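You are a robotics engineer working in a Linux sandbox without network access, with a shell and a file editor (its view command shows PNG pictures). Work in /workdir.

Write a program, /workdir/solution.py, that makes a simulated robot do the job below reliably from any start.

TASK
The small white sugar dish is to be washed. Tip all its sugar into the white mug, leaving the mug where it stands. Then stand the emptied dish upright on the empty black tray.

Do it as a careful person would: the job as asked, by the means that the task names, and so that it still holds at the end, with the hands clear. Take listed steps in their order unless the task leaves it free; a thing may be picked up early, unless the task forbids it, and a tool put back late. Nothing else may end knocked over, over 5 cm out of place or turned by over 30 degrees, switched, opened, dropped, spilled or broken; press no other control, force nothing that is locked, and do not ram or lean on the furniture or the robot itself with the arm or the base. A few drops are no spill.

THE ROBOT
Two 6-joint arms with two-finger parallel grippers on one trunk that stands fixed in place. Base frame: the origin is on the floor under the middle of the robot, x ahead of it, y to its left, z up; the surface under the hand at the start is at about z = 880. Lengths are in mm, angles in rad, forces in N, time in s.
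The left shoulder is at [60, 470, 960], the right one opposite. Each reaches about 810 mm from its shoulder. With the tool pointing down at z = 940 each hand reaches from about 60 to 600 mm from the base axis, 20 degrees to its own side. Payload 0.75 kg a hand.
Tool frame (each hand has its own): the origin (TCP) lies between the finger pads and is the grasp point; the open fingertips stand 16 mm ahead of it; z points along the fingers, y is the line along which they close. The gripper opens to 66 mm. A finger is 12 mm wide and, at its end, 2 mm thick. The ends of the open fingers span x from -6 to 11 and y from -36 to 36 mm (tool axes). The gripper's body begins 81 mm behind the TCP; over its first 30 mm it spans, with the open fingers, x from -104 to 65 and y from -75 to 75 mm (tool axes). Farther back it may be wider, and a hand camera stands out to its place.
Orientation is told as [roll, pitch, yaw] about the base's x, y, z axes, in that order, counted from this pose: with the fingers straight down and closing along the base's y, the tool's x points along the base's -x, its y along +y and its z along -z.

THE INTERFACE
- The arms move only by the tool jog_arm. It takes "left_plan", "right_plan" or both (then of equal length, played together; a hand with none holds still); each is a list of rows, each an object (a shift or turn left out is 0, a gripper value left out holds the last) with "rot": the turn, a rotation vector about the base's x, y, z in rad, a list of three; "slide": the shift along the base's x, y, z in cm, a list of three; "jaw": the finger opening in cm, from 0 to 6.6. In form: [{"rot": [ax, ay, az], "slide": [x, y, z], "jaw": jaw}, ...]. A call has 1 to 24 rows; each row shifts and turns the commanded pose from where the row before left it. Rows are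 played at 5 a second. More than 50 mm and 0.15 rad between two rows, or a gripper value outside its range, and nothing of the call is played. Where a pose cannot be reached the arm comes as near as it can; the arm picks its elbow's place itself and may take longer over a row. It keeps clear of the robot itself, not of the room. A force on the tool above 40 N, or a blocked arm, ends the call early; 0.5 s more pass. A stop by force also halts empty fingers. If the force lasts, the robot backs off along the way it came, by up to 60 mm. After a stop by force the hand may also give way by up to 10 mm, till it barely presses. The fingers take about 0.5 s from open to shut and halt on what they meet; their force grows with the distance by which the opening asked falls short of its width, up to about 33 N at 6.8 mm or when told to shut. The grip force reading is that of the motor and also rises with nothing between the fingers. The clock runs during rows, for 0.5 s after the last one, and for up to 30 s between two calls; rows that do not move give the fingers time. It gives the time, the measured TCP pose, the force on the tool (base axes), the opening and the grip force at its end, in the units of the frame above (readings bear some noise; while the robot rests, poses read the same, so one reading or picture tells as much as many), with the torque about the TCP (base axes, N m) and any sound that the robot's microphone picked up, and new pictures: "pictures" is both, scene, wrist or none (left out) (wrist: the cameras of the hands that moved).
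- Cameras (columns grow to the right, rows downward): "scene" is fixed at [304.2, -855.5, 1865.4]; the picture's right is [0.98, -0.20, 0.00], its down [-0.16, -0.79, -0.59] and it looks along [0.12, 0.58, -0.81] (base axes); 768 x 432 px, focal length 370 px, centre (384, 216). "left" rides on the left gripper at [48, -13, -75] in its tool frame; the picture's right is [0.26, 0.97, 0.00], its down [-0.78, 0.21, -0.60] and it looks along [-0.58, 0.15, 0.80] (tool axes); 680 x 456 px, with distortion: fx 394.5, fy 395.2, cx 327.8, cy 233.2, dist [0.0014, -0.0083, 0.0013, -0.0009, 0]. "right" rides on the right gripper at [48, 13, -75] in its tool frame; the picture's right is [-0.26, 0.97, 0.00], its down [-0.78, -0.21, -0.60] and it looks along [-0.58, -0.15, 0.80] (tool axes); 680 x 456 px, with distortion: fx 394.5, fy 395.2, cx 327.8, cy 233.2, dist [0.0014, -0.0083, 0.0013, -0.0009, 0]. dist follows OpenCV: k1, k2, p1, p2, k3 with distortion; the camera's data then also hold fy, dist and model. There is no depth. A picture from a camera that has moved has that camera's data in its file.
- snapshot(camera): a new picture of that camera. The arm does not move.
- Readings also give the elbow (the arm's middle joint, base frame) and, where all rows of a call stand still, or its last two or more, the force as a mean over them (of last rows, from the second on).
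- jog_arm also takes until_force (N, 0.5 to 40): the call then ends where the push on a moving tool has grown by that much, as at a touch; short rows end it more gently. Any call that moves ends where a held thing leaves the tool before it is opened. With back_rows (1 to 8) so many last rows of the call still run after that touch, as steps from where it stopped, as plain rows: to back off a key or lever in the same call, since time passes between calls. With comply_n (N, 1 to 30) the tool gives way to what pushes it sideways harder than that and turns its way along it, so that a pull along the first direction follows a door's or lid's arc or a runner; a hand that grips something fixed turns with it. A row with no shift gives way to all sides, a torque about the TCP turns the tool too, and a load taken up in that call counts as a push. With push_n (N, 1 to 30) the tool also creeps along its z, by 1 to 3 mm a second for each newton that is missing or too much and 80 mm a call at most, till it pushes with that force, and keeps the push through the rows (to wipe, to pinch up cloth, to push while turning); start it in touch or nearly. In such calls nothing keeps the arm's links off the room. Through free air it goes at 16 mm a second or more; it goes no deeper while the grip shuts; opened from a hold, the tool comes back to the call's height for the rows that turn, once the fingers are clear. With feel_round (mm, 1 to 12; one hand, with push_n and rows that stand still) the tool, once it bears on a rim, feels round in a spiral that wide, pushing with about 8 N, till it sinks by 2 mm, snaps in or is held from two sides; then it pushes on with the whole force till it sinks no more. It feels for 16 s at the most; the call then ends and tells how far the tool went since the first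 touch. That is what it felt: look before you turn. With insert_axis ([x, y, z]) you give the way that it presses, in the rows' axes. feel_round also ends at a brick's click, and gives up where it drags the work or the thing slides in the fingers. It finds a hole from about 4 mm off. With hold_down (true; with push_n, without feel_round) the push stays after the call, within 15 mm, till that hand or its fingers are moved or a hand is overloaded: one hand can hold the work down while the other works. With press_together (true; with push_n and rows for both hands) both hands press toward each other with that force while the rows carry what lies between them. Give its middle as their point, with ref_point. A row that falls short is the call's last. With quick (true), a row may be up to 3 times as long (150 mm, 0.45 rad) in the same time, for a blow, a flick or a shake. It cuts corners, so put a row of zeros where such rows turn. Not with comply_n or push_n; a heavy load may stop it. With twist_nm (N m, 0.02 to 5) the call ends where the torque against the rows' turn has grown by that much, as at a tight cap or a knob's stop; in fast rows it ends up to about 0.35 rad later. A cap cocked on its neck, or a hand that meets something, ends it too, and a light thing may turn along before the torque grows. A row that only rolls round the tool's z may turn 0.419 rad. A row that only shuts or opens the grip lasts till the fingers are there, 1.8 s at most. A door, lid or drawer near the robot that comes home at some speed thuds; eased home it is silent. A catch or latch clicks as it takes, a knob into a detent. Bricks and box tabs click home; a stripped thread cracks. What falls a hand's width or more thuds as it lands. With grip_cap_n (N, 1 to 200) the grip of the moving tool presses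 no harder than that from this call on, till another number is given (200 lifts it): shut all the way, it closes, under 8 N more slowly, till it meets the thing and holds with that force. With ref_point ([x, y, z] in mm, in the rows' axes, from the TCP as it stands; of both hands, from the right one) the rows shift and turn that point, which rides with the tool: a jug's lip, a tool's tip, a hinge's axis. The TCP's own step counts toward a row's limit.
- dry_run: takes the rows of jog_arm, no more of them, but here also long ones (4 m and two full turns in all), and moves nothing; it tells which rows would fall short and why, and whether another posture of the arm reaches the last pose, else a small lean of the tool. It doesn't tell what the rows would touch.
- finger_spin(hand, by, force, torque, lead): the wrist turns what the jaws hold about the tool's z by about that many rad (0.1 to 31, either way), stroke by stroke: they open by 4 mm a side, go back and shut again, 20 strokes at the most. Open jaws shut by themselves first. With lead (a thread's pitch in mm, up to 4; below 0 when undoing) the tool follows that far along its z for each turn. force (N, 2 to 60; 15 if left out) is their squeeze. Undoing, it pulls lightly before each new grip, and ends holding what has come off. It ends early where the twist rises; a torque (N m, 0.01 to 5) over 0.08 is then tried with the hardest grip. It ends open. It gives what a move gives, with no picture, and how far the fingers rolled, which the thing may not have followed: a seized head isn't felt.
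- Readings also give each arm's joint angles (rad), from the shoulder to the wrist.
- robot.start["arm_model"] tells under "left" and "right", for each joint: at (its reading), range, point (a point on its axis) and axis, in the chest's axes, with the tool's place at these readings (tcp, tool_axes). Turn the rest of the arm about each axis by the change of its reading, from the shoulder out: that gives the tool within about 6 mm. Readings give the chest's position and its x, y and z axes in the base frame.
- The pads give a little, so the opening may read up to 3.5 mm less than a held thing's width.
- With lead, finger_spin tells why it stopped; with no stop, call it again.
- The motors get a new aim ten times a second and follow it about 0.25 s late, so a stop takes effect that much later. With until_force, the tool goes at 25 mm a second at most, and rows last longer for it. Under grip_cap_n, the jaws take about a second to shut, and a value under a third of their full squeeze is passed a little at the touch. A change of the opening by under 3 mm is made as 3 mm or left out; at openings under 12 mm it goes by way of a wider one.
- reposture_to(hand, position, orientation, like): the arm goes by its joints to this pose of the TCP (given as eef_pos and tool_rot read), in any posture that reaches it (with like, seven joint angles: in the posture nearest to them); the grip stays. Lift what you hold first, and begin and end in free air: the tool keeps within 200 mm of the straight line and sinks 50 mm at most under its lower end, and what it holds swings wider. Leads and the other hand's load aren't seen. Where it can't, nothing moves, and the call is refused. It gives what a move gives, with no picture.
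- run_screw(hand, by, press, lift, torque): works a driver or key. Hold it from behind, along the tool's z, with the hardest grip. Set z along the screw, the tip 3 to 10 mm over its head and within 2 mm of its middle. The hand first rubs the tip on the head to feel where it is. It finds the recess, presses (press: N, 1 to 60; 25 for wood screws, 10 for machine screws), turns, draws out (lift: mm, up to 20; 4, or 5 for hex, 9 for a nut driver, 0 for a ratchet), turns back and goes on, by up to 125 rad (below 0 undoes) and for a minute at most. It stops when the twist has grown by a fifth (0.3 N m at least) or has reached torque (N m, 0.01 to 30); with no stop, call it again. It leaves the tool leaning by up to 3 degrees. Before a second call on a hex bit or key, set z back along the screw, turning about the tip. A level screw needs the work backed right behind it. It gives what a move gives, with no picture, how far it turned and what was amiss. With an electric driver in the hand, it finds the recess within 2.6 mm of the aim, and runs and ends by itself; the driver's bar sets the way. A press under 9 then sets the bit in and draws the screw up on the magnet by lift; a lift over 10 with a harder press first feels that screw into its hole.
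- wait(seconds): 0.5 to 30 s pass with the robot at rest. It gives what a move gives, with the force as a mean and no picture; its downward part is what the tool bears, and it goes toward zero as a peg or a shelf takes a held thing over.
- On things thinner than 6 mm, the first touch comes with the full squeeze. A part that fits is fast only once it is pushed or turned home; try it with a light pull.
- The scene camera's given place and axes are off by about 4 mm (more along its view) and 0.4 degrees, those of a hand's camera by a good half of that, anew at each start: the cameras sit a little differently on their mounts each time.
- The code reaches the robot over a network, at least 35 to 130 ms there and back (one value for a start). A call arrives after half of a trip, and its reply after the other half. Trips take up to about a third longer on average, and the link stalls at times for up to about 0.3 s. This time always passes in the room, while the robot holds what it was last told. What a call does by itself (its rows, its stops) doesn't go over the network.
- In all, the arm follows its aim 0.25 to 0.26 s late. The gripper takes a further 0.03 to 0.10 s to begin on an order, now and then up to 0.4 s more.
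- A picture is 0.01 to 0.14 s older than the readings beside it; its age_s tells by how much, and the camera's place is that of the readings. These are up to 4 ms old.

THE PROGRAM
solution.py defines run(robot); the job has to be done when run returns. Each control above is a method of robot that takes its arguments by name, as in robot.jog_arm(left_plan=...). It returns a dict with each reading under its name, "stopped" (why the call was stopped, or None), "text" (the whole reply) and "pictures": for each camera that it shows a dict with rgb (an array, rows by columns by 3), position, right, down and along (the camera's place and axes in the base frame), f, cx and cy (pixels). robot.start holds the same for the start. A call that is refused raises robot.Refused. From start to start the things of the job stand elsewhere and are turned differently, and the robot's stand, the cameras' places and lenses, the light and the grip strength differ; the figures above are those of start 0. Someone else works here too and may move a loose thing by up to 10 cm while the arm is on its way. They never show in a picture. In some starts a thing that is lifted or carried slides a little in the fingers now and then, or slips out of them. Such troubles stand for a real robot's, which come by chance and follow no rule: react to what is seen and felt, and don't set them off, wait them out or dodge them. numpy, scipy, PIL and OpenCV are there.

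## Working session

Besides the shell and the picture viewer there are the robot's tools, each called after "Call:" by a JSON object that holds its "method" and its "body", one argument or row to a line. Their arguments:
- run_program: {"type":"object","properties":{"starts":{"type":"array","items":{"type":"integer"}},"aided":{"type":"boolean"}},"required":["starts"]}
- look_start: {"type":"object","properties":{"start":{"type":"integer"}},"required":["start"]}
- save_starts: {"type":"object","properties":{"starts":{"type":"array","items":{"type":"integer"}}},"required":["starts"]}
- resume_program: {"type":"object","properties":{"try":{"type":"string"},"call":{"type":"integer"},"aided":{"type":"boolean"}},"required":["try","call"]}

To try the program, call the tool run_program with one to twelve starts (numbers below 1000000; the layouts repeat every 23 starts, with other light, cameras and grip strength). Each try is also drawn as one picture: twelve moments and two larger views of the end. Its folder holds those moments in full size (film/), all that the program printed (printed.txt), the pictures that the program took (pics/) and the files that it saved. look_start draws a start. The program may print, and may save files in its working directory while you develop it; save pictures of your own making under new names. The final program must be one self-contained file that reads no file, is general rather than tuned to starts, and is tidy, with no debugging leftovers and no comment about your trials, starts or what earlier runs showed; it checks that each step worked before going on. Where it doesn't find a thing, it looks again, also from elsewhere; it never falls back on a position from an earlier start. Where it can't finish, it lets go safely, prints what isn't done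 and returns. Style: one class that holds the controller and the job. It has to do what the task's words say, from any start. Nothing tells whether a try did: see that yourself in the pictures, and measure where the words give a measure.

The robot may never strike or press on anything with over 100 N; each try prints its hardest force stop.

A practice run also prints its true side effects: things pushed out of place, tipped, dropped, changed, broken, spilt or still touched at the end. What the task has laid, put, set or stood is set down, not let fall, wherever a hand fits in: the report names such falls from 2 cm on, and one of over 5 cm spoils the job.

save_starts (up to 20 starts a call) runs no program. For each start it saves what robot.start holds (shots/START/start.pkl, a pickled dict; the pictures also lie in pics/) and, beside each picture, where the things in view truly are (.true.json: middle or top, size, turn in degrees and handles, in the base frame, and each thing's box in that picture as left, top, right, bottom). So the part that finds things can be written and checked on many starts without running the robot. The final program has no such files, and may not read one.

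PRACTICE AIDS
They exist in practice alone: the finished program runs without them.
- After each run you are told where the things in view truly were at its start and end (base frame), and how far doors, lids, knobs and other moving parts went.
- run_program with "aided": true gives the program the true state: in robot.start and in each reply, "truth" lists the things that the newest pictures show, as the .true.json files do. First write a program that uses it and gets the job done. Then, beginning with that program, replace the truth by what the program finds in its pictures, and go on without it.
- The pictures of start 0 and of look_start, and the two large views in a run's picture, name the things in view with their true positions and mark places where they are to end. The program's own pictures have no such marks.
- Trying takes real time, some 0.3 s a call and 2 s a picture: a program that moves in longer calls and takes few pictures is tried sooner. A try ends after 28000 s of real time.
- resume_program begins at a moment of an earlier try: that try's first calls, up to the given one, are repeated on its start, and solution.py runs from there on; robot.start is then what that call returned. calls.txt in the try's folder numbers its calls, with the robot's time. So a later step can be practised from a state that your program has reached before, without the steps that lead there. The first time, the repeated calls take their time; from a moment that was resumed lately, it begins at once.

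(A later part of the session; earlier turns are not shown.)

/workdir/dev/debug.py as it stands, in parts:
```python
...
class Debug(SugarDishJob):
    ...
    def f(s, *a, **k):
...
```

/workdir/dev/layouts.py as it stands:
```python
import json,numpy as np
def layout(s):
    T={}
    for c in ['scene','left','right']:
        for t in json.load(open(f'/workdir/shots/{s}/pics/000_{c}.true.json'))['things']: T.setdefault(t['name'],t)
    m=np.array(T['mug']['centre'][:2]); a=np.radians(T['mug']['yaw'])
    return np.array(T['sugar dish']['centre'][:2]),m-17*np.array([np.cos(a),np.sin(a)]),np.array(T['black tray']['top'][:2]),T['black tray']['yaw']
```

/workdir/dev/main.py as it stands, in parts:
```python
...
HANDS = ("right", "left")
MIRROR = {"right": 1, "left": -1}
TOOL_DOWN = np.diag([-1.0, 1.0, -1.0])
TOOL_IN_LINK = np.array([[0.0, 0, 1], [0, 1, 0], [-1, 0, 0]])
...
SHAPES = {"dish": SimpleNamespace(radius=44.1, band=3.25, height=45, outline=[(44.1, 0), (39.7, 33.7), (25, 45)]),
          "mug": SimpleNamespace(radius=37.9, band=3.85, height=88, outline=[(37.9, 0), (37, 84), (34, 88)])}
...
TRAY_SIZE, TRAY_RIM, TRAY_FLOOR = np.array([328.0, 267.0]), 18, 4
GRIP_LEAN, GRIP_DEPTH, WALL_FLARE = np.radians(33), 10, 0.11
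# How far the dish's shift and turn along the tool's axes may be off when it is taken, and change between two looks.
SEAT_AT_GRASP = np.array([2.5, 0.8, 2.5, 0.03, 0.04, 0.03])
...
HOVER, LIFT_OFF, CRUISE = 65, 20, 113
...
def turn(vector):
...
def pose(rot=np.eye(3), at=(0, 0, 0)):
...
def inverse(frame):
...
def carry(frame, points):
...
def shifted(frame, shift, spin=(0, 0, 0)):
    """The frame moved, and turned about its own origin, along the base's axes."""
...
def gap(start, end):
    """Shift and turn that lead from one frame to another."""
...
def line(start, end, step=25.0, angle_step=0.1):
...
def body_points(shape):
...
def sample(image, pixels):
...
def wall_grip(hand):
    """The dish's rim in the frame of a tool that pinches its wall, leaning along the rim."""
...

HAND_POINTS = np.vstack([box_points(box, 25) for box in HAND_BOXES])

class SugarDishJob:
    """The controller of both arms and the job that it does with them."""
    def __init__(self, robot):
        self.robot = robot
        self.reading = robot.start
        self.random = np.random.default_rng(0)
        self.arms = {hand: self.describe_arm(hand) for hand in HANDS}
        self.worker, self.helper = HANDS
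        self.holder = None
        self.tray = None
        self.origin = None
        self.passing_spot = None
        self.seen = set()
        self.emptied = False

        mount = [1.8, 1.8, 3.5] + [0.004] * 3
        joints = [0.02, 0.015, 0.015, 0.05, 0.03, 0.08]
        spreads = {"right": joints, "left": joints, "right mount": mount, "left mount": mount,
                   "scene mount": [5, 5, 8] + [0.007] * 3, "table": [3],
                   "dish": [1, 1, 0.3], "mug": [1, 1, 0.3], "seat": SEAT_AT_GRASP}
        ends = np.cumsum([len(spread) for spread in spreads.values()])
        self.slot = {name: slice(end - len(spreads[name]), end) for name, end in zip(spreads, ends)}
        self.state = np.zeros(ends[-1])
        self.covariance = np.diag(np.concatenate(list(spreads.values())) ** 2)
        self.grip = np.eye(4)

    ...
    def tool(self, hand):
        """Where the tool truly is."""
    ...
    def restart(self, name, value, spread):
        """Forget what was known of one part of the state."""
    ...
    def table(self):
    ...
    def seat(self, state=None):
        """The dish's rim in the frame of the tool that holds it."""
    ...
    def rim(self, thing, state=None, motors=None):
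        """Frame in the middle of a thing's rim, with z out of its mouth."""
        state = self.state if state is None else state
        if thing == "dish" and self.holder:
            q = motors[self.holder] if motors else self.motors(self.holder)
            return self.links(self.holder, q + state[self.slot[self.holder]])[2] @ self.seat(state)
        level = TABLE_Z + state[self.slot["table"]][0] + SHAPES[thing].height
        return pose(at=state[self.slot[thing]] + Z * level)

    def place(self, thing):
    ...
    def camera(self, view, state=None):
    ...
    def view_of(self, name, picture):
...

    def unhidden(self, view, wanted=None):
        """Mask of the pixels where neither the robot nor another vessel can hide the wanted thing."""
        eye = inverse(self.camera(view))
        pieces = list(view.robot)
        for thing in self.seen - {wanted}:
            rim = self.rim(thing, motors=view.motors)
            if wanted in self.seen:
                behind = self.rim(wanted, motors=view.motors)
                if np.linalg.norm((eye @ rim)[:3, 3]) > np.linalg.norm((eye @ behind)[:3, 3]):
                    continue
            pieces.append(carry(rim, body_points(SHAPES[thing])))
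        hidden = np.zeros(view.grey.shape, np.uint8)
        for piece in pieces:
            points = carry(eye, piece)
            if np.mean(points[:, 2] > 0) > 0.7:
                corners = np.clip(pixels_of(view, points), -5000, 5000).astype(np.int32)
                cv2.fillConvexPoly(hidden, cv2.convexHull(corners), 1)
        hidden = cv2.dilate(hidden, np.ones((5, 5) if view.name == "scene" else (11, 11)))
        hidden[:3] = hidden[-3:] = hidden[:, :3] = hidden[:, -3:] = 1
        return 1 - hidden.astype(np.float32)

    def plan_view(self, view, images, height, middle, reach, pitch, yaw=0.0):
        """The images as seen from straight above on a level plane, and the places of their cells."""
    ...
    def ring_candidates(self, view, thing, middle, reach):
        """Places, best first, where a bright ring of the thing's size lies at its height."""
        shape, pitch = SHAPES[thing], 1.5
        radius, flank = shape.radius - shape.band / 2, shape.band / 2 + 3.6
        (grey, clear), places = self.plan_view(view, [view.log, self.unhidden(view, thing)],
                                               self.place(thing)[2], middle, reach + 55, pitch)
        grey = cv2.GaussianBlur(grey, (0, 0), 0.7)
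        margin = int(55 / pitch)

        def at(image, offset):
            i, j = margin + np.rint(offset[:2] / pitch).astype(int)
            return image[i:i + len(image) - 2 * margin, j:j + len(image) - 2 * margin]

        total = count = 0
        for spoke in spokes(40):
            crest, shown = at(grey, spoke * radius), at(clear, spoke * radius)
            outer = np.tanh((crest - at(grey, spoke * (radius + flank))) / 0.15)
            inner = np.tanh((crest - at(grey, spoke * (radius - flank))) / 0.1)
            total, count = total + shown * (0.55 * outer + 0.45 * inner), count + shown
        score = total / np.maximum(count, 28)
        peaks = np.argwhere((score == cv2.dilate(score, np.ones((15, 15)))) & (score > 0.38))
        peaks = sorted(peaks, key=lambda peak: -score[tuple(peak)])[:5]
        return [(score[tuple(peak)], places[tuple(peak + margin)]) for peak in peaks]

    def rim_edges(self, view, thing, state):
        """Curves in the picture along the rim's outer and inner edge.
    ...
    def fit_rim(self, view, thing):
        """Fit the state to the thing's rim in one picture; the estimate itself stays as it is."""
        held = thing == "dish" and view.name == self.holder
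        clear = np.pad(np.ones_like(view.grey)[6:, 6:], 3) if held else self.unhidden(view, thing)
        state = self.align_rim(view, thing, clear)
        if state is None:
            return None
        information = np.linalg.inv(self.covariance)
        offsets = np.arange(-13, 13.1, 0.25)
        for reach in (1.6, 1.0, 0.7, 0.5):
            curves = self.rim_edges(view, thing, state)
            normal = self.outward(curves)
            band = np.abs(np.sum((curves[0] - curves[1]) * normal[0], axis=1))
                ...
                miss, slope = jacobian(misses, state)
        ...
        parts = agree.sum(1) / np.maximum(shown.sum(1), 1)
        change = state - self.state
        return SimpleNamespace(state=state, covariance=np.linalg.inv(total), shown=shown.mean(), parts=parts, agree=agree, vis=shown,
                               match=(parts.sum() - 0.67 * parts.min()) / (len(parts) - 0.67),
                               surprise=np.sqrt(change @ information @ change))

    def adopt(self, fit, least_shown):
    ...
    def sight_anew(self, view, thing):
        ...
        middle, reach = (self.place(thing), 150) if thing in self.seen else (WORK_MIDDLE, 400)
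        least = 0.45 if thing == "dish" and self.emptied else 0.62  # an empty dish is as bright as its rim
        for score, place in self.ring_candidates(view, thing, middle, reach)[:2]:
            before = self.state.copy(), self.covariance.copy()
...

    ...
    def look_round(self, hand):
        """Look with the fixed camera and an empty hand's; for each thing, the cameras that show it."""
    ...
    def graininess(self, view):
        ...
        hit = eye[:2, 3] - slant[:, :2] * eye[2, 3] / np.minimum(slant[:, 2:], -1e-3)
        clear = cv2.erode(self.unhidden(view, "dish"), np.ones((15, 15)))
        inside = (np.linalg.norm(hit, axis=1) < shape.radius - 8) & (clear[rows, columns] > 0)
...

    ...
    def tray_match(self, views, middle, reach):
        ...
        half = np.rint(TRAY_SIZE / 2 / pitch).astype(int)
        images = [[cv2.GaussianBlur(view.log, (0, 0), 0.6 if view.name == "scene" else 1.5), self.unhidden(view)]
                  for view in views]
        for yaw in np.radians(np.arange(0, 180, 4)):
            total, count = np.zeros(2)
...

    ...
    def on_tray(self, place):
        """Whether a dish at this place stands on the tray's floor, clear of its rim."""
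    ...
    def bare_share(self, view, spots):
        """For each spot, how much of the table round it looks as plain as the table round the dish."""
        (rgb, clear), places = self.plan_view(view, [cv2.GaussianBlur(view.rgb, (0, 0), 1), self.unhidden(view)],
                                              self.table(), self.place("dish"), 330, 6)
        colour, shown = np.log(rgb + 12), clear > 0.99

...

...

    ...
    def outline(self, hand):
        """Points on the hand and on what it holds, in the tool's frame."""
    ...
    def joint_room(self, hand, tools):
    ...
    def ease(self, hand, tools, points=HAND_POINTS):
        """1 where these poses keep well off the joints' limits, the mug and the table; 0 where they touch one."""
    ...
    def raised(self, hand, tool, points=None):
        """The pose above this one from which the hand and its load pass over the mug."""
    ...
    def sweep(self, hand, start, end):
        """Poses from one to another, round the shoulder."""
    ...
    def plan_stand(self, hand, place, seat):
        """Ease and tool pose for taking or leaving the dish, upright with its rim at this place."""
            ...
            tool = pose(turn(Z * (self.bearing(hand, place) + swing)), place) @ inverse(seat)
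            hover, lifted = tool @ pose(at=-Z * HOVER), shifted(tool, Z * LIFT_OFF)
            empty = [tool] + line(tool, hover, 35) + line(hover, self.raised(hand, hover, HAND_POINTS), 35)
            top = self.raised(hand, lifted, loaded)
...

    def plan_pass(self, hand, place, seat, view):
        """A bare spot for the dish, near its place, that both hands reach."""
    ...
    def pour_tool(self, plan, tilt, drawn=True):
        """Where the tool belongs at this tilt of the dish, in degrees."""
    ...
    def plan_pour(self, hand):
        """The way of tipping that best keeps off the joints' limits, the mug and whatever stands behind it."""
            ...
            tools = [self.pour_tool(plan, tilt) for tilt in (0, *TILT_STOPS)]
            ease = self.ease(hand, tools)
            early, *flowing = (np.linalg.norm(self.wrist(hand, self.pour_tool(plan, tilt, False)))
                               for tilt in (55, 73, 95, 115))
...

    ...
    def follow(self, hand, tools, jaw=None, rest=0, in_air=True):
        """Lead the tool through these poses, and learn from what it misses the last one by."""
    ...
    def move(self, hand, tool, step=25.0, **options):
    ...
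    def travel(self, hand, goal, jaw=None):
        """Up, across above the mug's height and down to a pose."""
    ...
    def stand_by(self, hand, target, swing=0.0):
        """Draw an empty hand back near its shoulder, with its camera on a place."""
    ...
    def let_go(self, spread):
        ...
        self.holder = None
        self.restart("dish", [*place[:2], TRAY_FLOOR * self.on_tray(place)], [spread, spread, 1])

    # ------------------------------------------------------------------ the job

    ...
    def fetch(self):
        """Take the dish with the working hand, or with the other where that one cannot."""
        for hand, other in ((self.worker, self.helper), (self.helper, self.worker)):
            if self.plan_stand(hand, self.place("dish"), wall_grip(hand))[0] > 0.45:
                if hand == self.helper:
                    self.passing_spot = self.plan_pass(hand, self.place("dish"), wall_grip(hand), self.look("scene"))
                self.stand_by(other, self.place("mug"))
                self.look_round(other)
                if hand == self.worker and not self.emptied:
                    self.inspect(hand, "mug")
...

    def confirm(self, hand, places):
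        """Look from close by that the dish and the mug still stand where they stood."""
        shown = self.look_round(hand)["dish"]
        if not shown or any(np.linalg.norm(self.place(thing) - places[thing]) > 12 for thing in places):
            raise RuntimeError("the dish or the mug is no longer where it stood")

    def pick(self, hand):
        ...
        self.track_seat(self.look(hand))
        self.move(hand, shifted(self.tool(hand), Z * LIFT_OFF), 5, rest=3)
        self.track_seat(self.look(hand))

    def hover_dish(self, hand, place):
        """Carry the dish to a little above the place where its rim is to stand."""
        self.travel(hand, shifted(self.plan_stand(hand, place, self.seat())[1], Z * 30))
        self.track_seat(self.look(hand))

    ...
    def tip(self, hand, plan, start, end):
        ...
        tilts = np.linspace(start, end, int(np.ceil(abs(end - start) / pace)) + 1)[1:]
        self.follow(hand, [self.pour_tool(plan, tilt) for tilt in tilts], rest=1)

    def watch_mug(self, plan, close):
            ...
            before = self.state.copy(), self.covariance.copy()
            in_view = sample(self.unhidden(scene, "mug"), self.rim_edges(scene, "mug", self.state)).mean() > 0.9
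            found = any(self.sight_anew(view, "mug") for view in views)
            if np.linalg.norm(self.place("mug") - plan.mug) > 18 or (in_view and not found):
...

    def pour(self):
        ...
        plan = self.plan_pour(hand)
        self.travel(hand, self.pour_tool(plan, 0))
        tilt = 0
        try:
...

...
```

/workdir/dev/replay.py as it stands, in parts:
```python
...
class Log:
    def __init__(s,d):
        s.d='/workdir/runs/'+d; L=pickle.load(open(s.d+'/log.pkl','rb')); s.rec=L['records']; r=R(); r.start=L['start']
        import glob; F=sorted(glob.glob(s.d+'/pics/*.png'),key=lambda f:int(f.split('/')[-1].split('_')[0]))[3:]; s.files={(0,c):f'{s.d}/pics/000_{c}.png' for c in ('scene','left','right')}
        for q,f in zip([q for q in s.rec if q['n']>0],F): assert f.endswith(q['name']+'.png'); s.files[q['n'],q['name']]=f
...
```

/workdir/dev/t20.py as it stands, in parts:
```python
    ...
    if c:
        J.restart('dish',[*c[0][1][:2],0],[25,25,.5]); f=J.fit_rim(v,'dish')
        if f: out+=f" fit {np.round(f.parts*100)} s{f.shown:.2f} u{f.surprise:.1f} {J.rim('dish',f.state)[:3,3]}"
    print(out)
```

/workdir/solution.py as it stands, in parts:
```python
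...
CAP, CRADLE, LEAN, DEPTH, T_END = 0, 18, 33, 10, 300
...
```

```bash
cd /workdir; cat dev/t11.py; echo ----; cat dev/t16.py; echo ----; cat dev/fake.py dev/table.py
```

```text
import sys,pickle,time; sys.path.insert(0,'/workdir/dev')
from main import *
from layouts import layout
np.set_printoptions(linewidth=220,suppress=True,precision=0)
class R: pass
for s in range(int(sys.argv[1]),int(sys.argv[2])):
    r=R(); r.start=pickle.load(open(f'/workdir/shots/{s}/start.pkl','rb')); J=SugarDishJob(r)
    d,m,t,yaw=layout(s); J.restart('dish',[*d,0],[1,1,1]); J.restart('mug',[*m,0],[1,1,1]); J.seen={'dish','mug'}
    o=f'{s:2d} d{d} m{m}'; t0=time.time()
    for h in HANDS:
        e,T=J.plan_stand(h,J.place('dish'),wall_grip(h)); D=T@wall_grip(h); o+=f' {h} {e:5.2f} sw{np.degrees(np.arctan2(D[1,0],D[0,0])-J.bearing(h,d)):4.0f}'
        if h=='right': er=e
    if er<=0.45:
        v=J.view_of('scene',r.start['pictures']['scene'])
        try: sp=J.plan_pass('left',J.place('dish'),wall_grip('left'),v); o+=f' spot {sp[:2]} bare {J.bare_share(v,[sp])[0]:.2f} e {J.plan_stand("right",sp,wall_grip("right"))[0]:.2f}'
        except RuntimeError as e: o+=' NOSPOT'
    o+=' %.1fs'%(time.time()-t0); t0=time.time()
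    J.holder='right'; J.grip=wall_grip('right'); p=J.plan_pour('right'); T=[J.pour_tool(p,a) for a in range(0,132,5)]
    o+=' | pour swing %.0f lip %.0f draw %.0f ease %.2f room %.2f xmax %.0f' % (np.degrees(p.yaw - J.bearing('right', p.mug)), np.degrees(np.arctan2(p.lip[1], p.lip[0])), np.linalg.norm(gap(J.pour_tool(p,55),J.pour_tool(p,55,False))[0]), J.ease('right', T), J.joint_room('right', T),max(carry(x,HAND_POINTS)[:,0].max() for x in T))
    e,T=J.plan_stand('right',np.r_[t,929],J.seat()); o+=f' tray {e:.2f}'
    J.holder=None
    if 0: o+=' views '+' '.join('%.2f'%J.joint_room(h,[J.close_view(h,J.place(th),MIRROR[h]*sw,sl)]) for h,th in (('right','mug'),('right' if er>.45 else 'left','dish')) for sw,sl in ((-0.7, 0.45), (0.7, 0.8)))
    print(o,'%.1fs'%(time.time()-t0))

J.holder='right'
for m in [(660,-50),(640,-120),(680,-200),(700,-300),(300,-280),(280,-150),(300,0),(650,-280),(500,50),(560,20),(400,-330)]:
    if sys.argv[1]=='0': break
    J.restart('mug',[*m,0],[1,1,1]); o=f'{m} r {np.hypot(m[0]-60,m[1]+470):.0f}'
    try: p=J.plan_pour('right')
    except RuntimeError: print(o,'none'); continue
    T=[J.pour_tool(p,a) for a in range(0,132,5)]
    print(o,'pour swing %.0f lip %.0f draw %.0f ease %.2f room %.2f xmax %.0f' % (np.degrees(p.yaw - J.bearing('right', p.mug)), np.degrees(np.arctan2(p.lip[1], p.lip[0])), np.linalg.norm(gap(J.pour_tool(p,55),J.pour_tool(p,55,False))[0]), J.ease('right', T), J.joint_room('right', T),max(carry(x,HAND_POINTS)[:,0].max() for x in T)))
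----
# re-run the estimator over a recorded run with the present code (the motions are the recorded ones)
from replay import *
L=Log(sys.argv[1]); J=L.J; last=int(sys.argv[2]); fits=[]
def wrap(view,thing,f=J.fit_rim):
    r=f(view,thing); fits.append(f'({np.round(r.parts*100).astype(int)} s{r.shown:.2f} u{r.surprise:.1f})' if r else '(-)'); return r
def wrap2(*a,f=J.ring_candidates):
    r=f(*a); fits.append('ring'+','.join('%.2f'%c[0] for c in r[:2])); return r
J.fit_rim=wrap; J.ring_candidates=wrap2
def err(r,thing):
    c=true_place(r,thing)
    if c is None: return ''
    rim=J.rim(thing); return f"err {carry(rim,-Z*SHAPES[thing].height/2)-c} tilt {np.degrees(np.arccos(min(1,rim[2,2]))):.1f}/{r['truth'][{'dish':'sugar dish'}.get(thing,thing)]['tilt']}"
scene=set()
for r in L.rec:
    if r['n']>last: break
    J.reading=r['reading']; J.tray=r['tray']
    if r['holder']!=J.holder:
        if r['holder']: J.grip,J.holder=wall_grip(r['holder']),r['holder']; J.restart('seat',np.zeros(6),SEAT_AT_GRASP)
        else: J.let_go(6)
    v=L.view(r,False)
    if r['n']==0 and r['name']!='scene' and len(J.seen)==2: continue
    if r['name']==J.holder:
        fits.clear(); ok=J.track_seat(v); print(r['n'],r['name'],'seat',ok,*fits,J.state[J.slot['seat']]*[1,1,1,57.3,57.3,57.3],err(r,'dish')); continue
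    for th in ('mug','dish'):
        if th=='dish' and J.holder: continue
        fits.clear(); ok=J.sight([v],th) if v.name=='scene' or th not in scene else J.sight_in_place(v,th)
        if v.name=='scene': scene=scene|{th} if ok else scene-{th}
        elif '[' in ''.join(fits): print(r['n'],r['name'],th,bool(ok),*fits,err(r,th))
print(J.state[:12]*1000,J.table())
----


# ---- faked troubles ----
SCENARIO = {}
def fake_shift(s, thing):
    rng = np.random.default_rng(s.robot.n); a = rng.uniform(0, 6.28); d = rng.uniform(30, 100) * np.array([np.cos(a), np.sin(a), 0])
    if thing == 'tray': s.tray = shifted(s.tray, d)
    else: s.state[s.slot[thing]] += d
    s.robot.events.append(f'FAKE {thing} {d[:2]} @{s.robot.n}'); s.say('FAKE', thing, d); return d
class Fake(Debug):
    fired = False
    def due(s, name):
        if s.scenario == name and not s.fired: s.fired = True; return True
    def survey(s):
        super().survey()
        s.scenario = SCENARIOS[int(abs(s.robot.truth['mug']['yaw']) + s.robot.truth['mug']['centre'][0]) % len(SCENARIOS)] if not SCENARIO else SCENARIO.get(int(s.robot.truth['mug']['centre'][0]))
        print('scenario', s.scenario)
        if s.due('dish early'): fake_shift(s, 'dish')
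        if s.due('mug early'): fake_shift(s, 'mug')
    def pick(s, hand):
        if s.due('dish pick'): fake_shift(s, 'dish')
        super().pick(hand)
        if s.due('slip'):
            s.robot.events.append(f'FAKE slip @{s.robot.n}'); s.move(hand, shifted(s.tool(hand), -Z * 12), 5, rest=1)
            s.reading = s.robot.jog_arm(**{f'{hand}_plan': [{'jaw': 1.5}, {'slide': [0, 0, 2]}, {'slide': [0, 0, 2]}, {'slide': [0, 0, 0]}, {'jaw': 0}, {'jaw': 0}]}); s.arms[hand].command = shifted(s.arms[hand].command, Z * 40)
    def plan_pour(s, hand):
        if s.due('mug pour'): fake_shift(s, 'mug')
        return super().plan_pour(hand)
    def watch_mug(s, plan, close):
        if s.rim('dish')[2, 2] < 0.7 and s.due('mug tilted'):
            d = fake_shift(s, 'mug'); plan.mug = plan.mug + d; s.move(s.holder, s.pour_tool(plan, 52), 10, rest=2)
        super().watch_mug(plan, close)
    def tray_middle(s):
        m = super().tray_middle()
        return m + fake_shift(s, 'tray') if s.due('tray') else m
SCENARIOS = ['dish early', 'mug early', 'dish pick', 'slip', 'mug pour', 'mug tilted', 'tray']
SCENARIO.update(TABLE)
Debug = Fake

TABLE = {414: 'dish pick', 369: 'slip', 464: 'mug pour', 539: 'mug tilted', 506: 'tray', 400: 'dish early', 571: 'mug early', 491: 'dish pick', 474: 'slip', 432: 'mug pour', 601: 'mug tilted', 543: 'dish pick'}
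```

```bash
cd /workdir; python dev/t11.py 0 23 > /tmp/plan_old.txt; cp dev/main_v4.py dev/main.py
python - <<'E'
s=open('dev/main.py').read()
def rep(a,b,n=1):
    global s
    assert s.count(a)==n,(a,s.count(a)); s=s.replace(a,b)
# per-spoke match
rep("""        change = state - self.state
        return SimpleNamespace(state=state, covariance=np.linalg.inv(total), shown=shown.mean(), parts=parts,
                               match=(parts.sum() - 0.67 * parts.min()) / (len(parts) - 0.67),
                               surprise=np.sqrt(change @ information @ change))
""","""        # In flat light only one of a rim's two edges shows at each place.
        either = (0.85 * agree.any(0).sum() + 0.15 * agree.all(0).sum()) / shown.any(0).sum()
        change = state - self.state
        return SimpleNamespace(state=state, covariance=np.linalg.inv(total), shown=shown.mean(), parts=parts,
                               match=(parts.sum() - 0.67 * parts.min()) / 2.33 if held else either,
                               surprise=np.sqrt(change @ information @ change))
""")
# masks
rep('''    def unhidden(self, view, wanted=None):
        """Mask of the pixels where neither the robot nor another vessel can hide the wanted thing."""
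        eye = inverse(self.camera(view))
        pieces = list(view.robot)
        for thing in self.seen - {wanted}:
            rim = self.rim(thing, motors=view.motors)
            if wanted in self.seen:
                behind = self.rim(wanted, motors=view.motors)
                if np.linalg.norm((eye @ rim)[:3, 3]) > np.linalg.norm((eye @ behind)[:3, 3]):
                    continue
            pieces.append(carry(rim, body_points(SHAPES[thing])))
        hidden = np.zeros(view.grey.shape, np.uint8)
''','''    def in_front_of(self, view, wanted):
        """The vessels that are nearer to a camera than the wanted one."""
        eye = self.camera(view)[:3, 3]
        far = {thing: np.linalg.norm(self.rim(thing, motors=view.motors)[:3, 3] - eye) for thing in SHAPES}
        return {thing for thing in self.seen if far[thing] < far[wanted]}

    def unhidden(self, view, vessels):
        """Mask of the pixels that neither the robot nor one of these vessels covers."""
        eye = inverse(self.camera(view))
        pieces = view.robot + [carry(self.rim(thing, motors=view.motors), body_points(SHAPES[thing]))
                               for thing in vessels]
        hidden = np.zeros(view.grey.shape, np.uint8)
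''')
rep("[view.log, self.unhidden(view, thing)],","[view.log, self.unhidden(view, self.seen - {thing})],")
rep("""        clear = np.pad(np.ones_like(view.grey)[6:, 6:], 3) if held else self.unhidden(view, thing)
""","""        clear = (np.pad(np.ones_like(view.grey)[6:, 6:], 3) if held
                 else self.unhidden(view, self.in_front_of(view, thing)))
""")
rep("""self.unhidden(view, "dish"), np.ones""","""self.unhidden(view, self.in_front_of(view, "dish")), np.ones""")
rep("""        images = [[cv2.GaussianBlur(view.log, (0, 0), 0.6 if view.name == "scene" else 1.5), self.unhidden(view)]
                  for view in views]
""","""        images = [[cv2.GaussianBlur(view.log, (0, 0), 0.6 if view.name == "scene" else 1.5),
                   self.unhidden(view, self.seen)] for view in views]
""")
rep("""        (rgb, clear), places = self.plan_view(view, [cv2.GaussianBlur(view.rgb, (0, 0), 1), self.unhidden(view)],
                                              self.table(), self.place("dish"), 330, 6)
""","""        images = [cv2.GaussianBlur(view.rgb, (0, 0), 1), self.unhidden(view, self.seen)]
        (rgb, clear), places = self.plan_view(view, images, self.table(), self.place("dish"), 330, 6)
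""")
rep("""            in_view = sample(self.unhidden(scene, "mug"), self.rim_edges(scene, "mug", self.state)).mean() > 0.9
""","""            clear = self.unhidden(scene, self.in_front_of(scene, "mug"))
            in_view = sample(clear, self.rim_edges(scene, "mug", self.state)).mean() > 0.9
""")
# lean of a dish that has fallen
rep(""""dish": [1, 1, 0.3], "mug": [1, 1, 0.3], "seat": SEAT_AT_GRASP}""",""""dish": [1, 1, 0.3], "mug": [1, 1, 0.3], "dish lean": [0.001] * 2, "seat": SEAT_AT_GRASP}""")
rep("""        return pose(at=state[self.slot[thing]] + Z * level)
""","""        lean = turn([*state[self.slot["dish lean"]], 0]) if thing == "dish" else np.eye(3)
        return pose(lean, state[self.slot[thing]] + Z * level)
""")
rep("""        self.restart("dish", [*place[:2], TRAY_FLOOR * self.on_tray(place)], [spread, spread, 1])
""","""        self.restart("dish", [*place[:2], TRAY_FLOOR * self.on_tray(place)], [spread, spread, 1])
        self.restart("dish lean", 0, spread / 600)
""")
rep("""        least = 0.45 if thing == "dish" and self.emptied else 0.62  # an empty dish is as bright as its rim
""","""        least = 0.45 if thing == "dish" and self.origin is not None else 0.62  # once handled, it may be empty or lean
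""")
# cradle
rep("""# How far the dish's shift""","""CRADLE = np.radians(18)
# How far the dish's shift""")
rep('''HAND_POINTS = np.vstack''','''def cradled(tool, seat):
    """The pose leaned to raise the dish's free side, where a jolt in the fingers would throw the sugar out."""
    inward = (tool[:3, :3] @ seat[:3, 3]) * (X + Y)
    return shifted(tool, 0, np.cross(inward, Z) / np.linalg.norm(inward) * CRADLE)


HAND_POINTS = np.vstack''')
rep("""tool @ pose(at=-Z * HOVER), shifted(tool, Z * LIFT_OFF)
""","""tool @ pose(at=-Z * HOVER), cradled(shifted(tool, Z * LIFT_OFF), seat)
""")
rep("""            ease = self.ease(hand, tools)
            early""","""            ease = self.ease(hand, [cradled(tools[0], self.seat()), *tools])
            early""")
rep("""        self.move(hand, shifted(self.tool(hand), Z * LIFT_OFF), 5, rest=3)
""","""        lifted = cradled(shifted(self.tool(hand), Z * LIFT_OFF), self.seat())
        self.follow(hand, line(self.tool(hand), lifted, 5, 0.055), rest=2)
""")
rep('''        """Carry the dish to a little above the place where its rim is to stand."""
        self.travel(hand, shifted(self.plan_stand(hand, place, self.seat())[1], Z * 30))
''','''        """Carry the dish to a little above the place where its rim is to stand; a full one low, if the way is free."""
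        goal = shifted(self.plan_stand(hand, place, self.seat())[1], Z * 30)
        goal = goal if self.emptied else cradled(goal, self.seat())
        path = line(self.tool(hand), goal, 18)
        if not self.emptied and self.ease(hand, path, self.outline(hand)) > 0.6:
            self.follow(hand, path, rest=2)
        else:
            self.travel(hand, goal)
''')
rep("""        self.travel(hand, self.pour_tool(plan, 0))
""","""        self.travel(hand, cradled(self.pour_tool(plan, 0), self.seat()))
""")
rep("""        self.follow(hand, [self.pour_tool(plan, tilt) for tilt in tilts], rest=1)
""","""        first, *others = (self.pour_tool(plan, tilt) for tilt in tilts)
        self.follow(hand, line(self.tool(hand), first) + others, rest=1)
""")
open('dev/main.py','w').write(s)
E
python dev/t11.py 0 23 > /tmp/plan_new.txt; paste -d'\n' /tmp/plan_old.txt /tmp/plan_new.txt | cut -c1-210; python dev/t20.py 019_start48 81 94 2>&1 | tail -3
```

```text
 0 d[484. 147.] m[ 521. -200.] right -3.70 sw   0 left  1.00 sw   0 spot [484.   2.] bare 1.00 e 1.00 0.1s | pour swing -60 lip -60 draw 0 ease 1.00 room 0.29 xmax 600 tray 1.00 0.2s
 0 d[484. 147.] m[ 521. -200.] right -3.70 sw   0 left  1.00 sw   0 spot [484.   2.] bare 1.00 e 1.00 0.1s | pour swing -22 lip -70 draw 0 ease 0.87 room 0.52 xmax 648 tray 1.00 0.2s
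 1 d[386. -11.] m[ 383. -167.] right  1.00 sw   0 left  1.00 sw   0 0.0s | pour swing -53 lip -60 draw 0 ease 1.00 room 0.49 xmax 503 tray 1.00 0.2s
 1 d[386. -11.] m[ 383. -167.] right  1.00 sw   0 left  1.00 sw   0 0.0s | pour swing -53 lip -60 draw 0 ease 1.00 room 0.49 xmax 503 tray 1.00 0.2s
 2 d[400. -34.] m[588. -60.] right  1.00 sw  -0 left  1.00 sw   0 0.0s | pour swing -38 lip -90 draw 16 ease 0.54 room 0.08 xmax 634 tray 1.00 0.2s
 2 d[400. -34.] m[588. -60.] right  1.00 sw  -0 left  1.00 sw   0 0.0s | pour swing -15 lip -90 draw 18 ease 0.54 room 0.15 xmax 689 tray 1.00 0.2s
 3 d[320.  34.] m[ 506. -132.] right  1.00 sw   0 left  1.00 sw   0 0.0s | pour swing -38 lip -70 draw 0 ease 0.87 room 0.29 xmax 618 tray 1.00 0.2s
 3 d[320.  34.] m[ 506. -132.] right  1.00 sw   0 left  1.00 sw   0 0.0s | pour swing -22 lip -70 draw 0 ease 0.87 room 0.35 xmax 647 tray 1.00 0.2s
 4 d[301.  10.] m[ 489. -180.] right  1.00 sw   0 left  1.00 sw   0 0.0s | pour swing -53 lip -60 draw 0 ease 1.00 room 0.29 xmax 592 tray 1.00 0.2s
 4 d[301.  10.] m[ 489. -180.] right  1.00 sw   0 left  1.00 sw   0 0.0s | pour swing -30 lip -70 draw 0 ease 0.87 room 0.49 xmax 609 tray 1.00 0.2s
 5 d[470. 189.] m[ 434. -136.] right -3.70 sw   0 left  1.00 sw   0 spot [367.  86.] bare 1.00 e 1.00 0.1s | pour swing -53 lip -60 draw 0 ease 1.00 room 0.29 xmax 552 tray 1.00 0.2s
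 5 d[470. 189.] m[ 434. -136.] right -3.70 sw   0 left  1.00 sw   0 spot [367.  86.] bare 1.00 e 1.00 0.1s | pour swing -38 lip -60 draw 0 ease 1.00 room 0.49 xmax 581 tray 1.00 0.2s
 6 d[370.  92.] m[ 586. -182.] right  1.00 sw   0 left  1.00 sw   0 0.0s | pour swing -38 lip -80 draw 0 ease 0.70 room 0.29 xmax 647 tray 1.00 0.2s
 6 d[370.  92.] m[ 586. -182.] right  1.00 sw   0 left  1.00 sw   0 0.0s | pour swing -15 lip -90 draw 0 ease 0.54 room 0.29 xmax 666 tray 1.00 0.2s
 7 d[383.  12.] m[ 531. -101.] right  1.00 sw   0 left  1.00 sw  -0 0.0s | pour swing -53 lip -70 draw 0 ease 0.87 room 0.24 xmax 614 tray 1.00 0.2s
 7 d[383.  12.] m[ 531. -101.] right  1.00 sw   0 left  1.00 sw  -0 0.0s | pour swing -15 lip -90 draw 0 ease 0.54 room 0.29 xmax 633 tray 1.00 0.2s
 8 d[303. 117.] m[ 353. -167.] right  1.00 sw   0 left  1.00 sw   0 0.0s | pour swing -53 lip -60 draw 0 ease 1.00 room 0.49 xmax 477 tray 1.00 0.2s
 8 d[303. 117.] m[ 353. -167.] right  1.00 sw   0 left  1.00 sw   0 0.0s | pour swing -53 lip -60 draw 0 ease 1.00 room 0.49 xmax 477 tray 1.00 0.2s
 9 d[385. 175.] m[ 456. -168.] right -3.70 sw   0 left  1.00 sw   0 spot [427.  73.] bare 0.99 e 1.00 0.1s | pour swing -53 lip -60 draw 0 ease 1.00 room 0.29 xmax 566 tray 1.00 0.2s
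 9 d[385. 175.] m[ 456. -168.] right -3.70 sw   0 left  1.00 sw   0 spot [427.  73.] bare 0.99 e 1.00 0.1s | pour swing -38 lip -60 draw 0 ease 1.00 room 0.51 xmax 594 tray 1.00 0.2s
10 d[381.  12.] m[ 395. -113.] right  0.95 sw -26 left  0.98 sw  -9 0.0s | pour swing -53 lip -60 draw 0 ease 1.00 room 0.29 xmax 521 tray 1.00 0.2s
10 d[381.  12.] m[ 395. -113.] right  0.90 sw -17 left  0.98 sw  -9 0.0s | pour swing -38 lip -60 draw 0 ease 1.00 room 0.56 xmax 552 tray 1.00 0.2s
11 d[516. 100.] m[ 529. -115.] right -3.70 sw   0 left  1.00 sw   0 spot [382.  45.] bare 1.00 e 1.00 0.1s | pour swing -45 lip -70 draw 0 ease 0.87 room 0.29 xmax 626 tray 1.00 0.2s
11 d[516. 100.] m[ 529. -115.] right -3.70 sw   0 left  1.00 sw   0 spot [382.  45.] bare 1.00 e 1.00 0.1s | pour swing -15 lip -90 draw 0 ease 0.54 room 0.29 xmax 629 tray 1.00 0.2s
12 d[506. 125.] m[ 426. -229.] right -3.70 sw   0 left  1.00 sw   0 spot [404.  83.] bare 1.00 e 1.00 0.1s | pour swing -53 lip -60 draw 0 ease 1.00 room 0.49 xmax 527 tray 1.00 0.2s
12 d[506. 125.] m[ 426. -229.] right -3.70 sw   0 left  1.00 sw   0 spot [404.  83.] bare 1.00 e 1.00 0.1s | pour swing -53 lip -60 draw 0 ease 1.00 room 0.49 xmax 527 tray 1.00 0.2s
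13 d[348. 131.] m[ 484. -132.] right  1.00 sw   0 left  1.00 sw   0 0.0s | pour swing -60 lip -60 draw 0 ease 1.00 room 0.29 xmax 581 tray 1.00 0.2s
13 d[348. 131.] m[ 484. -132.] right  1.00 sw   0 left  1.00 sw   0 0.0s | pour swing -22 lip -70 draw 0 ease 0.87 room 0.48 xmax 628 tray 1.00 0.2s
14 d[389. 124.] m[ 560. -212.] right  0.98 sw   9 left  1.00 sw   0 0.0s | pour swing -45 lip -70 draw 0 ease 0.87 room 0.29 xmax 634 tray 1.00 0.2s
14 d[389. 124.] m[ 560. -212.] right  0.98 sw   9 left  1.00 sw   0 0.0s | pour swing -15 lip -90 draw 0 ease 0.54 room 0.36 xmax 637 tray 1.00 0.2s
15 d[359. 159.] m[ 338. -126.] right  0.61 sw  26 left  1.00 sw   0 0.0s | pour swing -53 lip -60 draw 0 ease 1.00 room 0.49 xmax 473 tray 1.00 0.2s
15 d[359. 159.] m[ 338. -126.] right  0.61 sw  26 left  1.00 sw   0 0.0s | pour swing -53 lip -60 draw 0 ease 1.00 room 0.49 xmax 473 tray 1.00 0.2s
16 d[402.  22.] m[ 459. -114.] right  1.00 sw   0 left  1.00 sw   0 0.0s | pour swing -60 lip -60 draw 0 ease 1.00 room 0.29 xmax 563 tray 1.00 0.2s
16 d[402.  22.] m[ 459. -114.] right  1.00 sw   0 left  1.00 sw   0 0.0s | pour swing -22 lip -70 draw 0 ease 0.87 room 0.52 xmax 610 tray 1.00 0.2s
17 d[493. 144.] m[ 549. -148.] right -3.70 sw   0 left  1.00 sw  -0 spot [415.  66.] bare 0.99 e 1.00 0.1s | pour swing -53 lip -70 draw 0 ease 0.87 room 0.27 xmax 620 tray 1.00 0.2s
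17 d[493. 144.] m[ 549. -148.] right -3.70 sw   0 left  1.00 sw  -0 spot [415.  66.] bare 0.99 e 1.00 0.1s | pour swing -15 lip -90 draw 0 ease 0.54 room 0.29 xmax 640 tray 1.00 0.2s
18 d[459.   5.] m[ 427. -150.] right  1.00 sw  -0 left  1.00 sw   0 0.0s | pour swing -53 lip -60 draw 0 ease 1.00 room 0.29 xmax 544 tray 1.00 0.2s
18 d[459.   5.] m[ 427. -150.] right  1.00 sw  -0 left  1.00 sw   0 0.0s | pour swing -38 lip -60 draw 0 ease 1.00 room 0.58 xmax 573 tray 1.00 0.2s
19 d[495. 118.] m[ 404. -150.] right -3.70 sw   0 left  1.00 sw   0 spot [393.  76.] bare 1.00 e 1.00 0.1s | pour swing -53 lip -60 draw 0 ease 1.00 room 0.39 xmax 524 tray 1.00 0.2s
19 d[495. 118.] m[ 404. -150.] right -3.70 sw   0 left  1.00 sw   0 spot [393.  76.] bare 1.00 e 1.00 0.1s | pour swing -45 lip -60 draw 0 ease 1.00 room 0.54 xmax 537 tray 1.00 0.2s
20 d[306. 108.] m[ 357. -170.] right  1.00 sw   0 left  1.00 sw  -0 0.0s | pour swing -53 lip -60 draw 0 ease 1.00 room 0.49 xmax 480 tray 1.00 0.2s
20 d[306. 108.] m[ 357. -170.] right  1.00 sw   0 left  1.00 sw  -0 0.0s | pour swing -53 lip -60 draw 0 ease 1.00 room 0.49 xmax 480 tray 1.00 0.2s
21 d[447. 144.] m[464. -93.] right -3.70 sw   0 left  1.00 sw  -0 spot [313.  89.] bare 1.00 e 1.00 0.1s | pour swing -60 lip -60 draw 0 ease 1.00 room 0.29 xmax 570 tray 1.00 0.2s
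21 d[447. 144.] m[464. -93.] right -3.70 sw   0 left  1.00 sw  -0 spot [313.  89.] bare 1.00 e 1.00 0.1s | pour swing -22 lip -70 draw 0 ease 0.87 room 0.40 xmax 617 tray 1.00 0.2s
22 d[407.  77.] m[ 556. -166.] right  1.00 sw   0 left  1.00 sw   0 0.0s | pour swing -53 lip -70 draw 0 ease 0.87 room 0.27 xmax 624 tray 1.00 0.2s
22 d[407.  77.] m[ 556. -166.] right  1.00 sw   0 left  1.00 sw   0 0.0s | pour swing -15 lip -90 draw 0 ease 0.54 room 0.29 xmax 643 tray 1.00 0.2s
92 scene est [404.  -19.3 924.4] true [469. -60. 905.] 0.56[473.5 -57.8] fit [71. 38.] s1.00 u1.5 [476.  -42.2 924.3]
93 left est [404.  -19.3 924.4] true [469. -60. 905.] 0.43[482.5 -59.3] fit [57. 18.] s1.00 u1.2 [474.9 -48.  924.4]
94 right est [404.  -19.3 924.4] true [469. -60. 905.] 0.51[478.  -53.3] fit [14. 50.] s1.00 u2.1 [455.9 -89.  924.3]
```

```bash
cd /workdir; python - <<'E'
s=open('dev/main.py').read()
def rep(a,b,n=1):
    global s
    assert s.count(a)==n,(a,s.count(a)); s=s.replace(a,b)
rep(""""dish lean": [0.001] * 2, "seat": SEAT_AT_GRASP}""",""""seat": SEAT_AT_GRASP, "dish lean": [0.001] * 2}""")
rep("""self.ease(hand, [cradled(tools[0], self.seat()), *tools])""","self.ease(hand, tools)")
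rep("self.travel(hand, cradled(self.pour_tool(plan, 0), self.seat()))","self.travel(hand, self.pour_tool(plan, 0))")
rep("""        first, *others = (self.pour_tool(plan, tilt) for tilt in tilts)
        self.follow(hand, line(self.tool(hand), first) + others, rest=1)
""","""        self.follow(hand, [self.pour_tool(plan, tilt) for tilt in tilts], rest=1)
""")
open('dev/main.py','w').write(s)
s=open('dev/replay.py').read()
rep("        import glob;","""        for q in s.rec:
            if len(q['state'])==43: q['state']=np.r_[q['state'],0,0]; C=np.eye(45)*1e-6; C[:43,:43]=q['covariance']; q['covariance']=C
        import glob;""")
open('dev/replay.py','w').write(s)
s=open('dev/t20.py').read()
rep("[25,25,.5]); f=","[25,25,.5]); J.restart('dish lean',0,float(sys.argv[4])); f=")
rep("""s{f.shown:.2f}""","""m{f.match:.2f} lean {np.degrees(f.state[-2:])} s{f.shown:.2f}""")
open('dev/t20.py','w').write(s)
E
python - <<'E'
import pickle; print(len(pickle.load(open('/workdir/runs/019_start48/log.pkl','rb'))['records'][0]['state']))
E
python dev/t20.py 019_start48 81 99 0.067;  python dev/t20.py 014_start52 13 55 0.001 | grep fit
cat > dev/t23.py <<'E'
# joint room and mug clearance along the carry from the pick to the pour, and the relay
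import sys,pickle,time; sys.path.insert(0,'/workdir/dev')
from main import *
from layouts import layout
np.set_printoptions(linewidth=220,suppress=True,precision=0)
class R: pass
for s in range(23):
    r=R(); r.start=pickle.load(open(f'/workdir/shots/{s}/start.pkl','rb')); J=SugarDishJob(r)
    d,m,t,yaw=layout(s); J.restart('dish',[*d,0],[1,1,1]); J.restart('mug',[*m,0],[1,1,1]); J.seen={'dish','mug'}
    o=f'{s:2d}'; place=J.place('dish'); e,T=J.plan_stand('right',place,wall_grip('right'))
    if e<=0.45:
        v=J.view_of('scene',r.start['pictures']['scene']); g=wall_grip('left'); sp=J.plan_pass('left',place,g,v)
        a=cradled(shifted(J.plan_stand('left',place,g)[1],Z*20),g); b=cradled(shifted(J.plan_stand('left',sp,g)[1],Z*30),g)
        J.holder='left'; J.grip=g; P=line(a,b,18); o+=f' relay ease {J.ease("left",P,J.outline("left")):.2f} room {J.joint_room("left",P):.2f}'; J.holder=None
        e,T=J.plan_stand('right',sp,wall_grip('right'))
    J.holder='right'; J.grip=g=wall_grip('right'); p=J.plan_pour('right'); a=cradled(shifted(T,Z*20),g); b=J.pour_tool(p,0)
    up=J.raised('right',a); P=line(a,up,18); Q=J.sweep('right',up,J.raised('right',b))
    o+=f' rise ease {J.ease("right",P,J.outline("right")):.2f} room {J.joint_room("right",P):.2f} draw {np.linalg.norm(gap(a,up)[0][:2]):.0f} sweep ease {J.ease("right",Q,J.outline("right")):.2f} room {J.joint_room("right",Q):.2f} n{len(Q)} tilt {np.degrees(np.arccos((a@g)[2,2])):.0f} low {carry(a@g,body_points(SHAPES["dish"]))[:,2].min()-880:.0f} centre {(a@g)[2,3]-880:.0f}'
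    print(o)
E
python dev/t23.py
```

```text
43
81 scene est [404.  -19.3 924.4] true [467. -60. 905.] 0.58[473.5 -59.3] fit [100.  81.] m0.97 lean [1.5 5.5] s1.00 u1.5 [473.2 -58.7 924.4]
82 left est [404.  -19.3 924.4] true [467. -60. 905.] 0.48[470.5 -56.3] fit [100.  59.] m0.92 lean [1.2 5.3] s0.90 u1.4 [477.1 -59.7 924.5]
83 right est [404.  -19.3 924.4] true [467. -60. 905.] 
87 scene est [404.  -19.3 924.4] true [469. -60. 905.] 0.57[473.5 -57.8] fit [100.  91.] m0.99 lean [1.4 5.4] s1.00 u1.5 [474.4 -58.8 924.4]
88 left est [404.  -19.3 924.4] true [469. -60. 905.] 0.44[482.5 -62.3] fit [100.  64.] m0.95 lean [1.6 5.3] s1.00 u1.5 [479.  -60.4 924.5]
89 right est [404.  -19.3 924.4] true [469. -60. 905.] 0.61[479.5 -53.3] fit [98. 57.] m0.93 lean [1.7 4.6] s1.00 u1.3 [478.4 -52.8 924.5]
92 scene est [404.  -19.3 924.4] true [469. -60. 905.] 0.56[473.5 -57.8] fit [100.  83.] m0.97 lean [1.3 5.3] s1.00 u1.4 [474.4 -58.8 924.4]
93 left est [404.  -19.3 924.4] true [469. -60. 905.] 0.43[482.5 -59.3] fit [100.  47.] m0.92 lean [0.9 4.9] s1.00 u1.3 [479.2 -56.3 924.5]
94 right est [404.  -19.3 924.4] true [469. -60. 905.] 0.51[478.  -53.3] fit [95. 48.] m0.91 lean [2.  4.9] s1.00 u1.4 [477.3 -53.3 924.6]
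97 scene est [404.  -19.3 924.4] true [469. -60. 905.] 0.57[475.  -57.8] fit [100.  83.] m0.97 lean [1.3 5.3] s1.00 u1.4 [474.5 -58.8 924.4]
98 left est [404.  -19.3 924.4] true [469. -60. 905.] 0.50[482.5 -65.3] fit [100.  54.] m0.93 lean [1.1 5. ] s1.00 u1.4 [476.7 -61.5 924.5]
99 right est [404.  -19.3 924.4] true [469. -60. 905.] 0.64[482.5 -50.3] fit [93. 38.] m0.90 lean [1.8 4. ] s1.00 u1.2 [480.7 -50.2 924.5]
13 right est [368.6  97.6 924.7] true [370.  92. 903.] 0.57[358.6  95.1] fit [64. 55.] m0.79 lean [-0.  0.] s1.00 u1.5 [362.   97.1 924.7]
16 right est [368.5  97.7 924.7] true [370.  92. 903.] 0.60[358.5  95.2] fit [64. 53.] m0.78 lean [-0.  0.] s1.00 u1.5 [361.6  97.2 924.7]
20 left est [368.5  97.7 924.7] true [370.  92. 903.] 0.87[373.5  96.7] fit [100.  64.] m0.95 lean [0. 0.] s1.00 u0.8 [374.3  93.9 925.6]
23 right est [372.1  92.8 925.9] true [370.  92. 903.] 0.49[371.1  87.3] fit [68. 50.] m0.78 lean [-0.  0.] s1.00 u1.9 [370.8  91.5 926.1]
26 right est [374.1  91.2 925.6] true [370.  92. 903.] 0.77[371.6  91.7] fit [62. 71.] m0.88 lean [-0.  0.] s1.00 u1.4 [372.5  93.5 925.9]
30 right est [371.1  88.6 927.7] true [370.  92. 903.] 0.59[370.1  87.6] fit [74. 50.] m0.79 lean [-0.  0.] s0.90 u1.7 [370.9  90.5 928.3]
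32 left est [371.   88.6 927.7] true [370.  92. 903.] 0.84[370.   90.6] fit [97. 69.] m0.95 lean [0. 0.] s0.95 u0.3 [370.8  89.4 928.8]
45 right est [371.9  88.5 927.2] true [370.  92. 903.] 0.74[367.9  89. ] fit [68. 51.] m0.77 lean [-0.  0.] s1.00 u0.8 [370.1  89.7 928. ]
48 right est [372.2  90.  928.4] true [370.  92. 903.] 0.85[372.7  89. ] fit [98. 56.] m0.91 lean [-0.  0.] s1.00 u0.5 [372.5  89.1 929.8]
52 right est [372.   90.  929.1] true [370.  92. 903.] 0.59[371.   87.5] fit [56. 53.] m0.72 lean [-0.  0.] s0.88 u1.3 [371.4  89.8 929.8]
55 right est [372.   89.9 929.1] true [370.  92. 903.] 0.58[371.   87.4] fit [55. 55.] m0.72 lean [-0.  0.] s0.87 u1.4 [371.4  89.8 929.8]
 0 relay ease 1.00 room 0.41 rise ease 1.00 room 0.29 draw 13 sweep ease 1.00 room 0.29 n14 tilt 18 low 27 centre 77
 1 rise ease 1.00 room 0.53 draw 0 sweep ease 1.00 room 0.56 n12 tilt 18 low 27 centre 77
 2 rise ease 1.00 room 0.52 draw 0 sweep ease 1.00 room 0.29 n10 tilt 18 low 27 centre 77
 3 rise ease 1.00 room 0.54 draw 0 sweep ease 1.00 room 0.29 n12 tilt 18 low 27 centre 77
 4 rise ease 1.00 room 0.50 draw 0 sweep ease 1.00 room 0.29 n15 tilt 18 low 27 centre 77
 5 relay ease 1.00 room 0.43 rise ease 1.00 room 0.29 draw 15 sweep ease 1.00 room 0.29 n13 tilt 18 low 27 centre 77
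 6 rise ease 1.00 room 0.29 draw 20 sweep ease 1.00 room 0.29 n13 tilt 18 low 27 centre 77
 7 rise ease 1.00 room 0.55 draw 0 sweep ease 1.00 room 0.29 n13 tilt 18 low 27 centre 77
 8 rise ease 1.00 room 0.29 draw 14 sweep ease 1.00 room 0.33 n14 tilt 18 low 27 centre 77
 9 relay ease 1.00 room 0.42 rise ease 1.00 room 0.24 draw 34 sweep ease 1.00 room 0.29 n13 tilt 18 low 27 centre 77
10 rise ease 0.48 room 0.29 draw 2 sweep ease 1.00 room 0.28 n9 tilt 18 low 27 centre 77
11 relay ease 1.00 room 0.48 rise ease 1.00 room 0.39 draw 0 sweep ease 1.00 room 0.29 n12 tilt 18 low 27 centre 77
12 relay ease 1.00 room 0.47 rise ease 1.00 room 0.28 draw 30 sweep ease 1.00 room 0.32 n14 tilt 18 low 27 centre 77
13 rise ease 1.00 room 0.15 draw 45 sweep ease 1.00 room 0.29 n16 tilt 18 low 27 centre 77
14 rise ease 1.00 room 0.21 draw 38 sweep ease 1.00 room 0.29 n16 tilt 18 low 27 centre 77
15 rise ease 1.00 room 0.28 draw 29 sweep ease 1.00 room 0.34 n17 tilt 18 low 27 centre 77
16 rise ease 1.00 room 0.45 draw 0 sweep ease 1.00 room 0.29 n14 tilt 18 low 27 centre 77
17 relay ease 1.00 room 0.47 rise ease 1.00 room 0.29 draw 22 sweep ease 1.00 room 0.29 n14 tilt 18 low 27 centre 77
18 rise ease 1.00 room 0.29 draw 0 sweep ease 1.00 room 0.29 n12 tilt 18 low 27 centre 77
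19 relay ease 1.00 room 0.47 rise ease 1.00 room 0.29 draw 18 sweep ease 1.00 room 0.31 n13 tilt 18 low 27 centre 77
20 rise ease 1.00 room 0.29 draw 7 sweep ease 1.00 room 0.33 n14 tilt 18 low 27 centre 77
21 relay ease 1.00 room 0.43 rise ease 1.00 room 0.35 draw 0 sweep ease 1.00 room 0.29 n15 tilt 18 low 27 centre 77
22 rise ease 1.00 room 0.29 draw 26 sweep ease 1.00 room 0.29 n15 tilt 18 low 27 centre 77
```

```bash
cd /workdir; python - <<'E'
s=open('dev/main.py').read()
def rep(a,b,n=1):
    global s
    assert s.count(a)==n,(a,s.count(a)); s=s.replace(a,b)
rep("""        shown = self.look_round(hand)["dish"]
""","""        shown = self.look_round(hand)["dish"] or self.look_round(OTHER[hand])["dish"]
""")
rep("""MIRROR = {"right": 1, "left": -1}
""","""OTHER = {"right": "left", "left": "right"}
MIRROR = {"right": 1, "left": -1}
""")
rep("""        for hand, other in ((self.worker, self.helper), (self.helper, self.worker)):
""","""        for hand in (self.worker, self.helper):
""")
rep("""                self.stand_by(other, self.place("mug"))
                self.look_round(other)
""","""                self.stand_by(OTHER[hand], self.place("mug"))
                self.look_round(OTHER[hand])
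""")
open('dev/main.py','w').write(s)
E
cat dev/main.py dev/debug.py > solution.py
```

```text
(no output)
```

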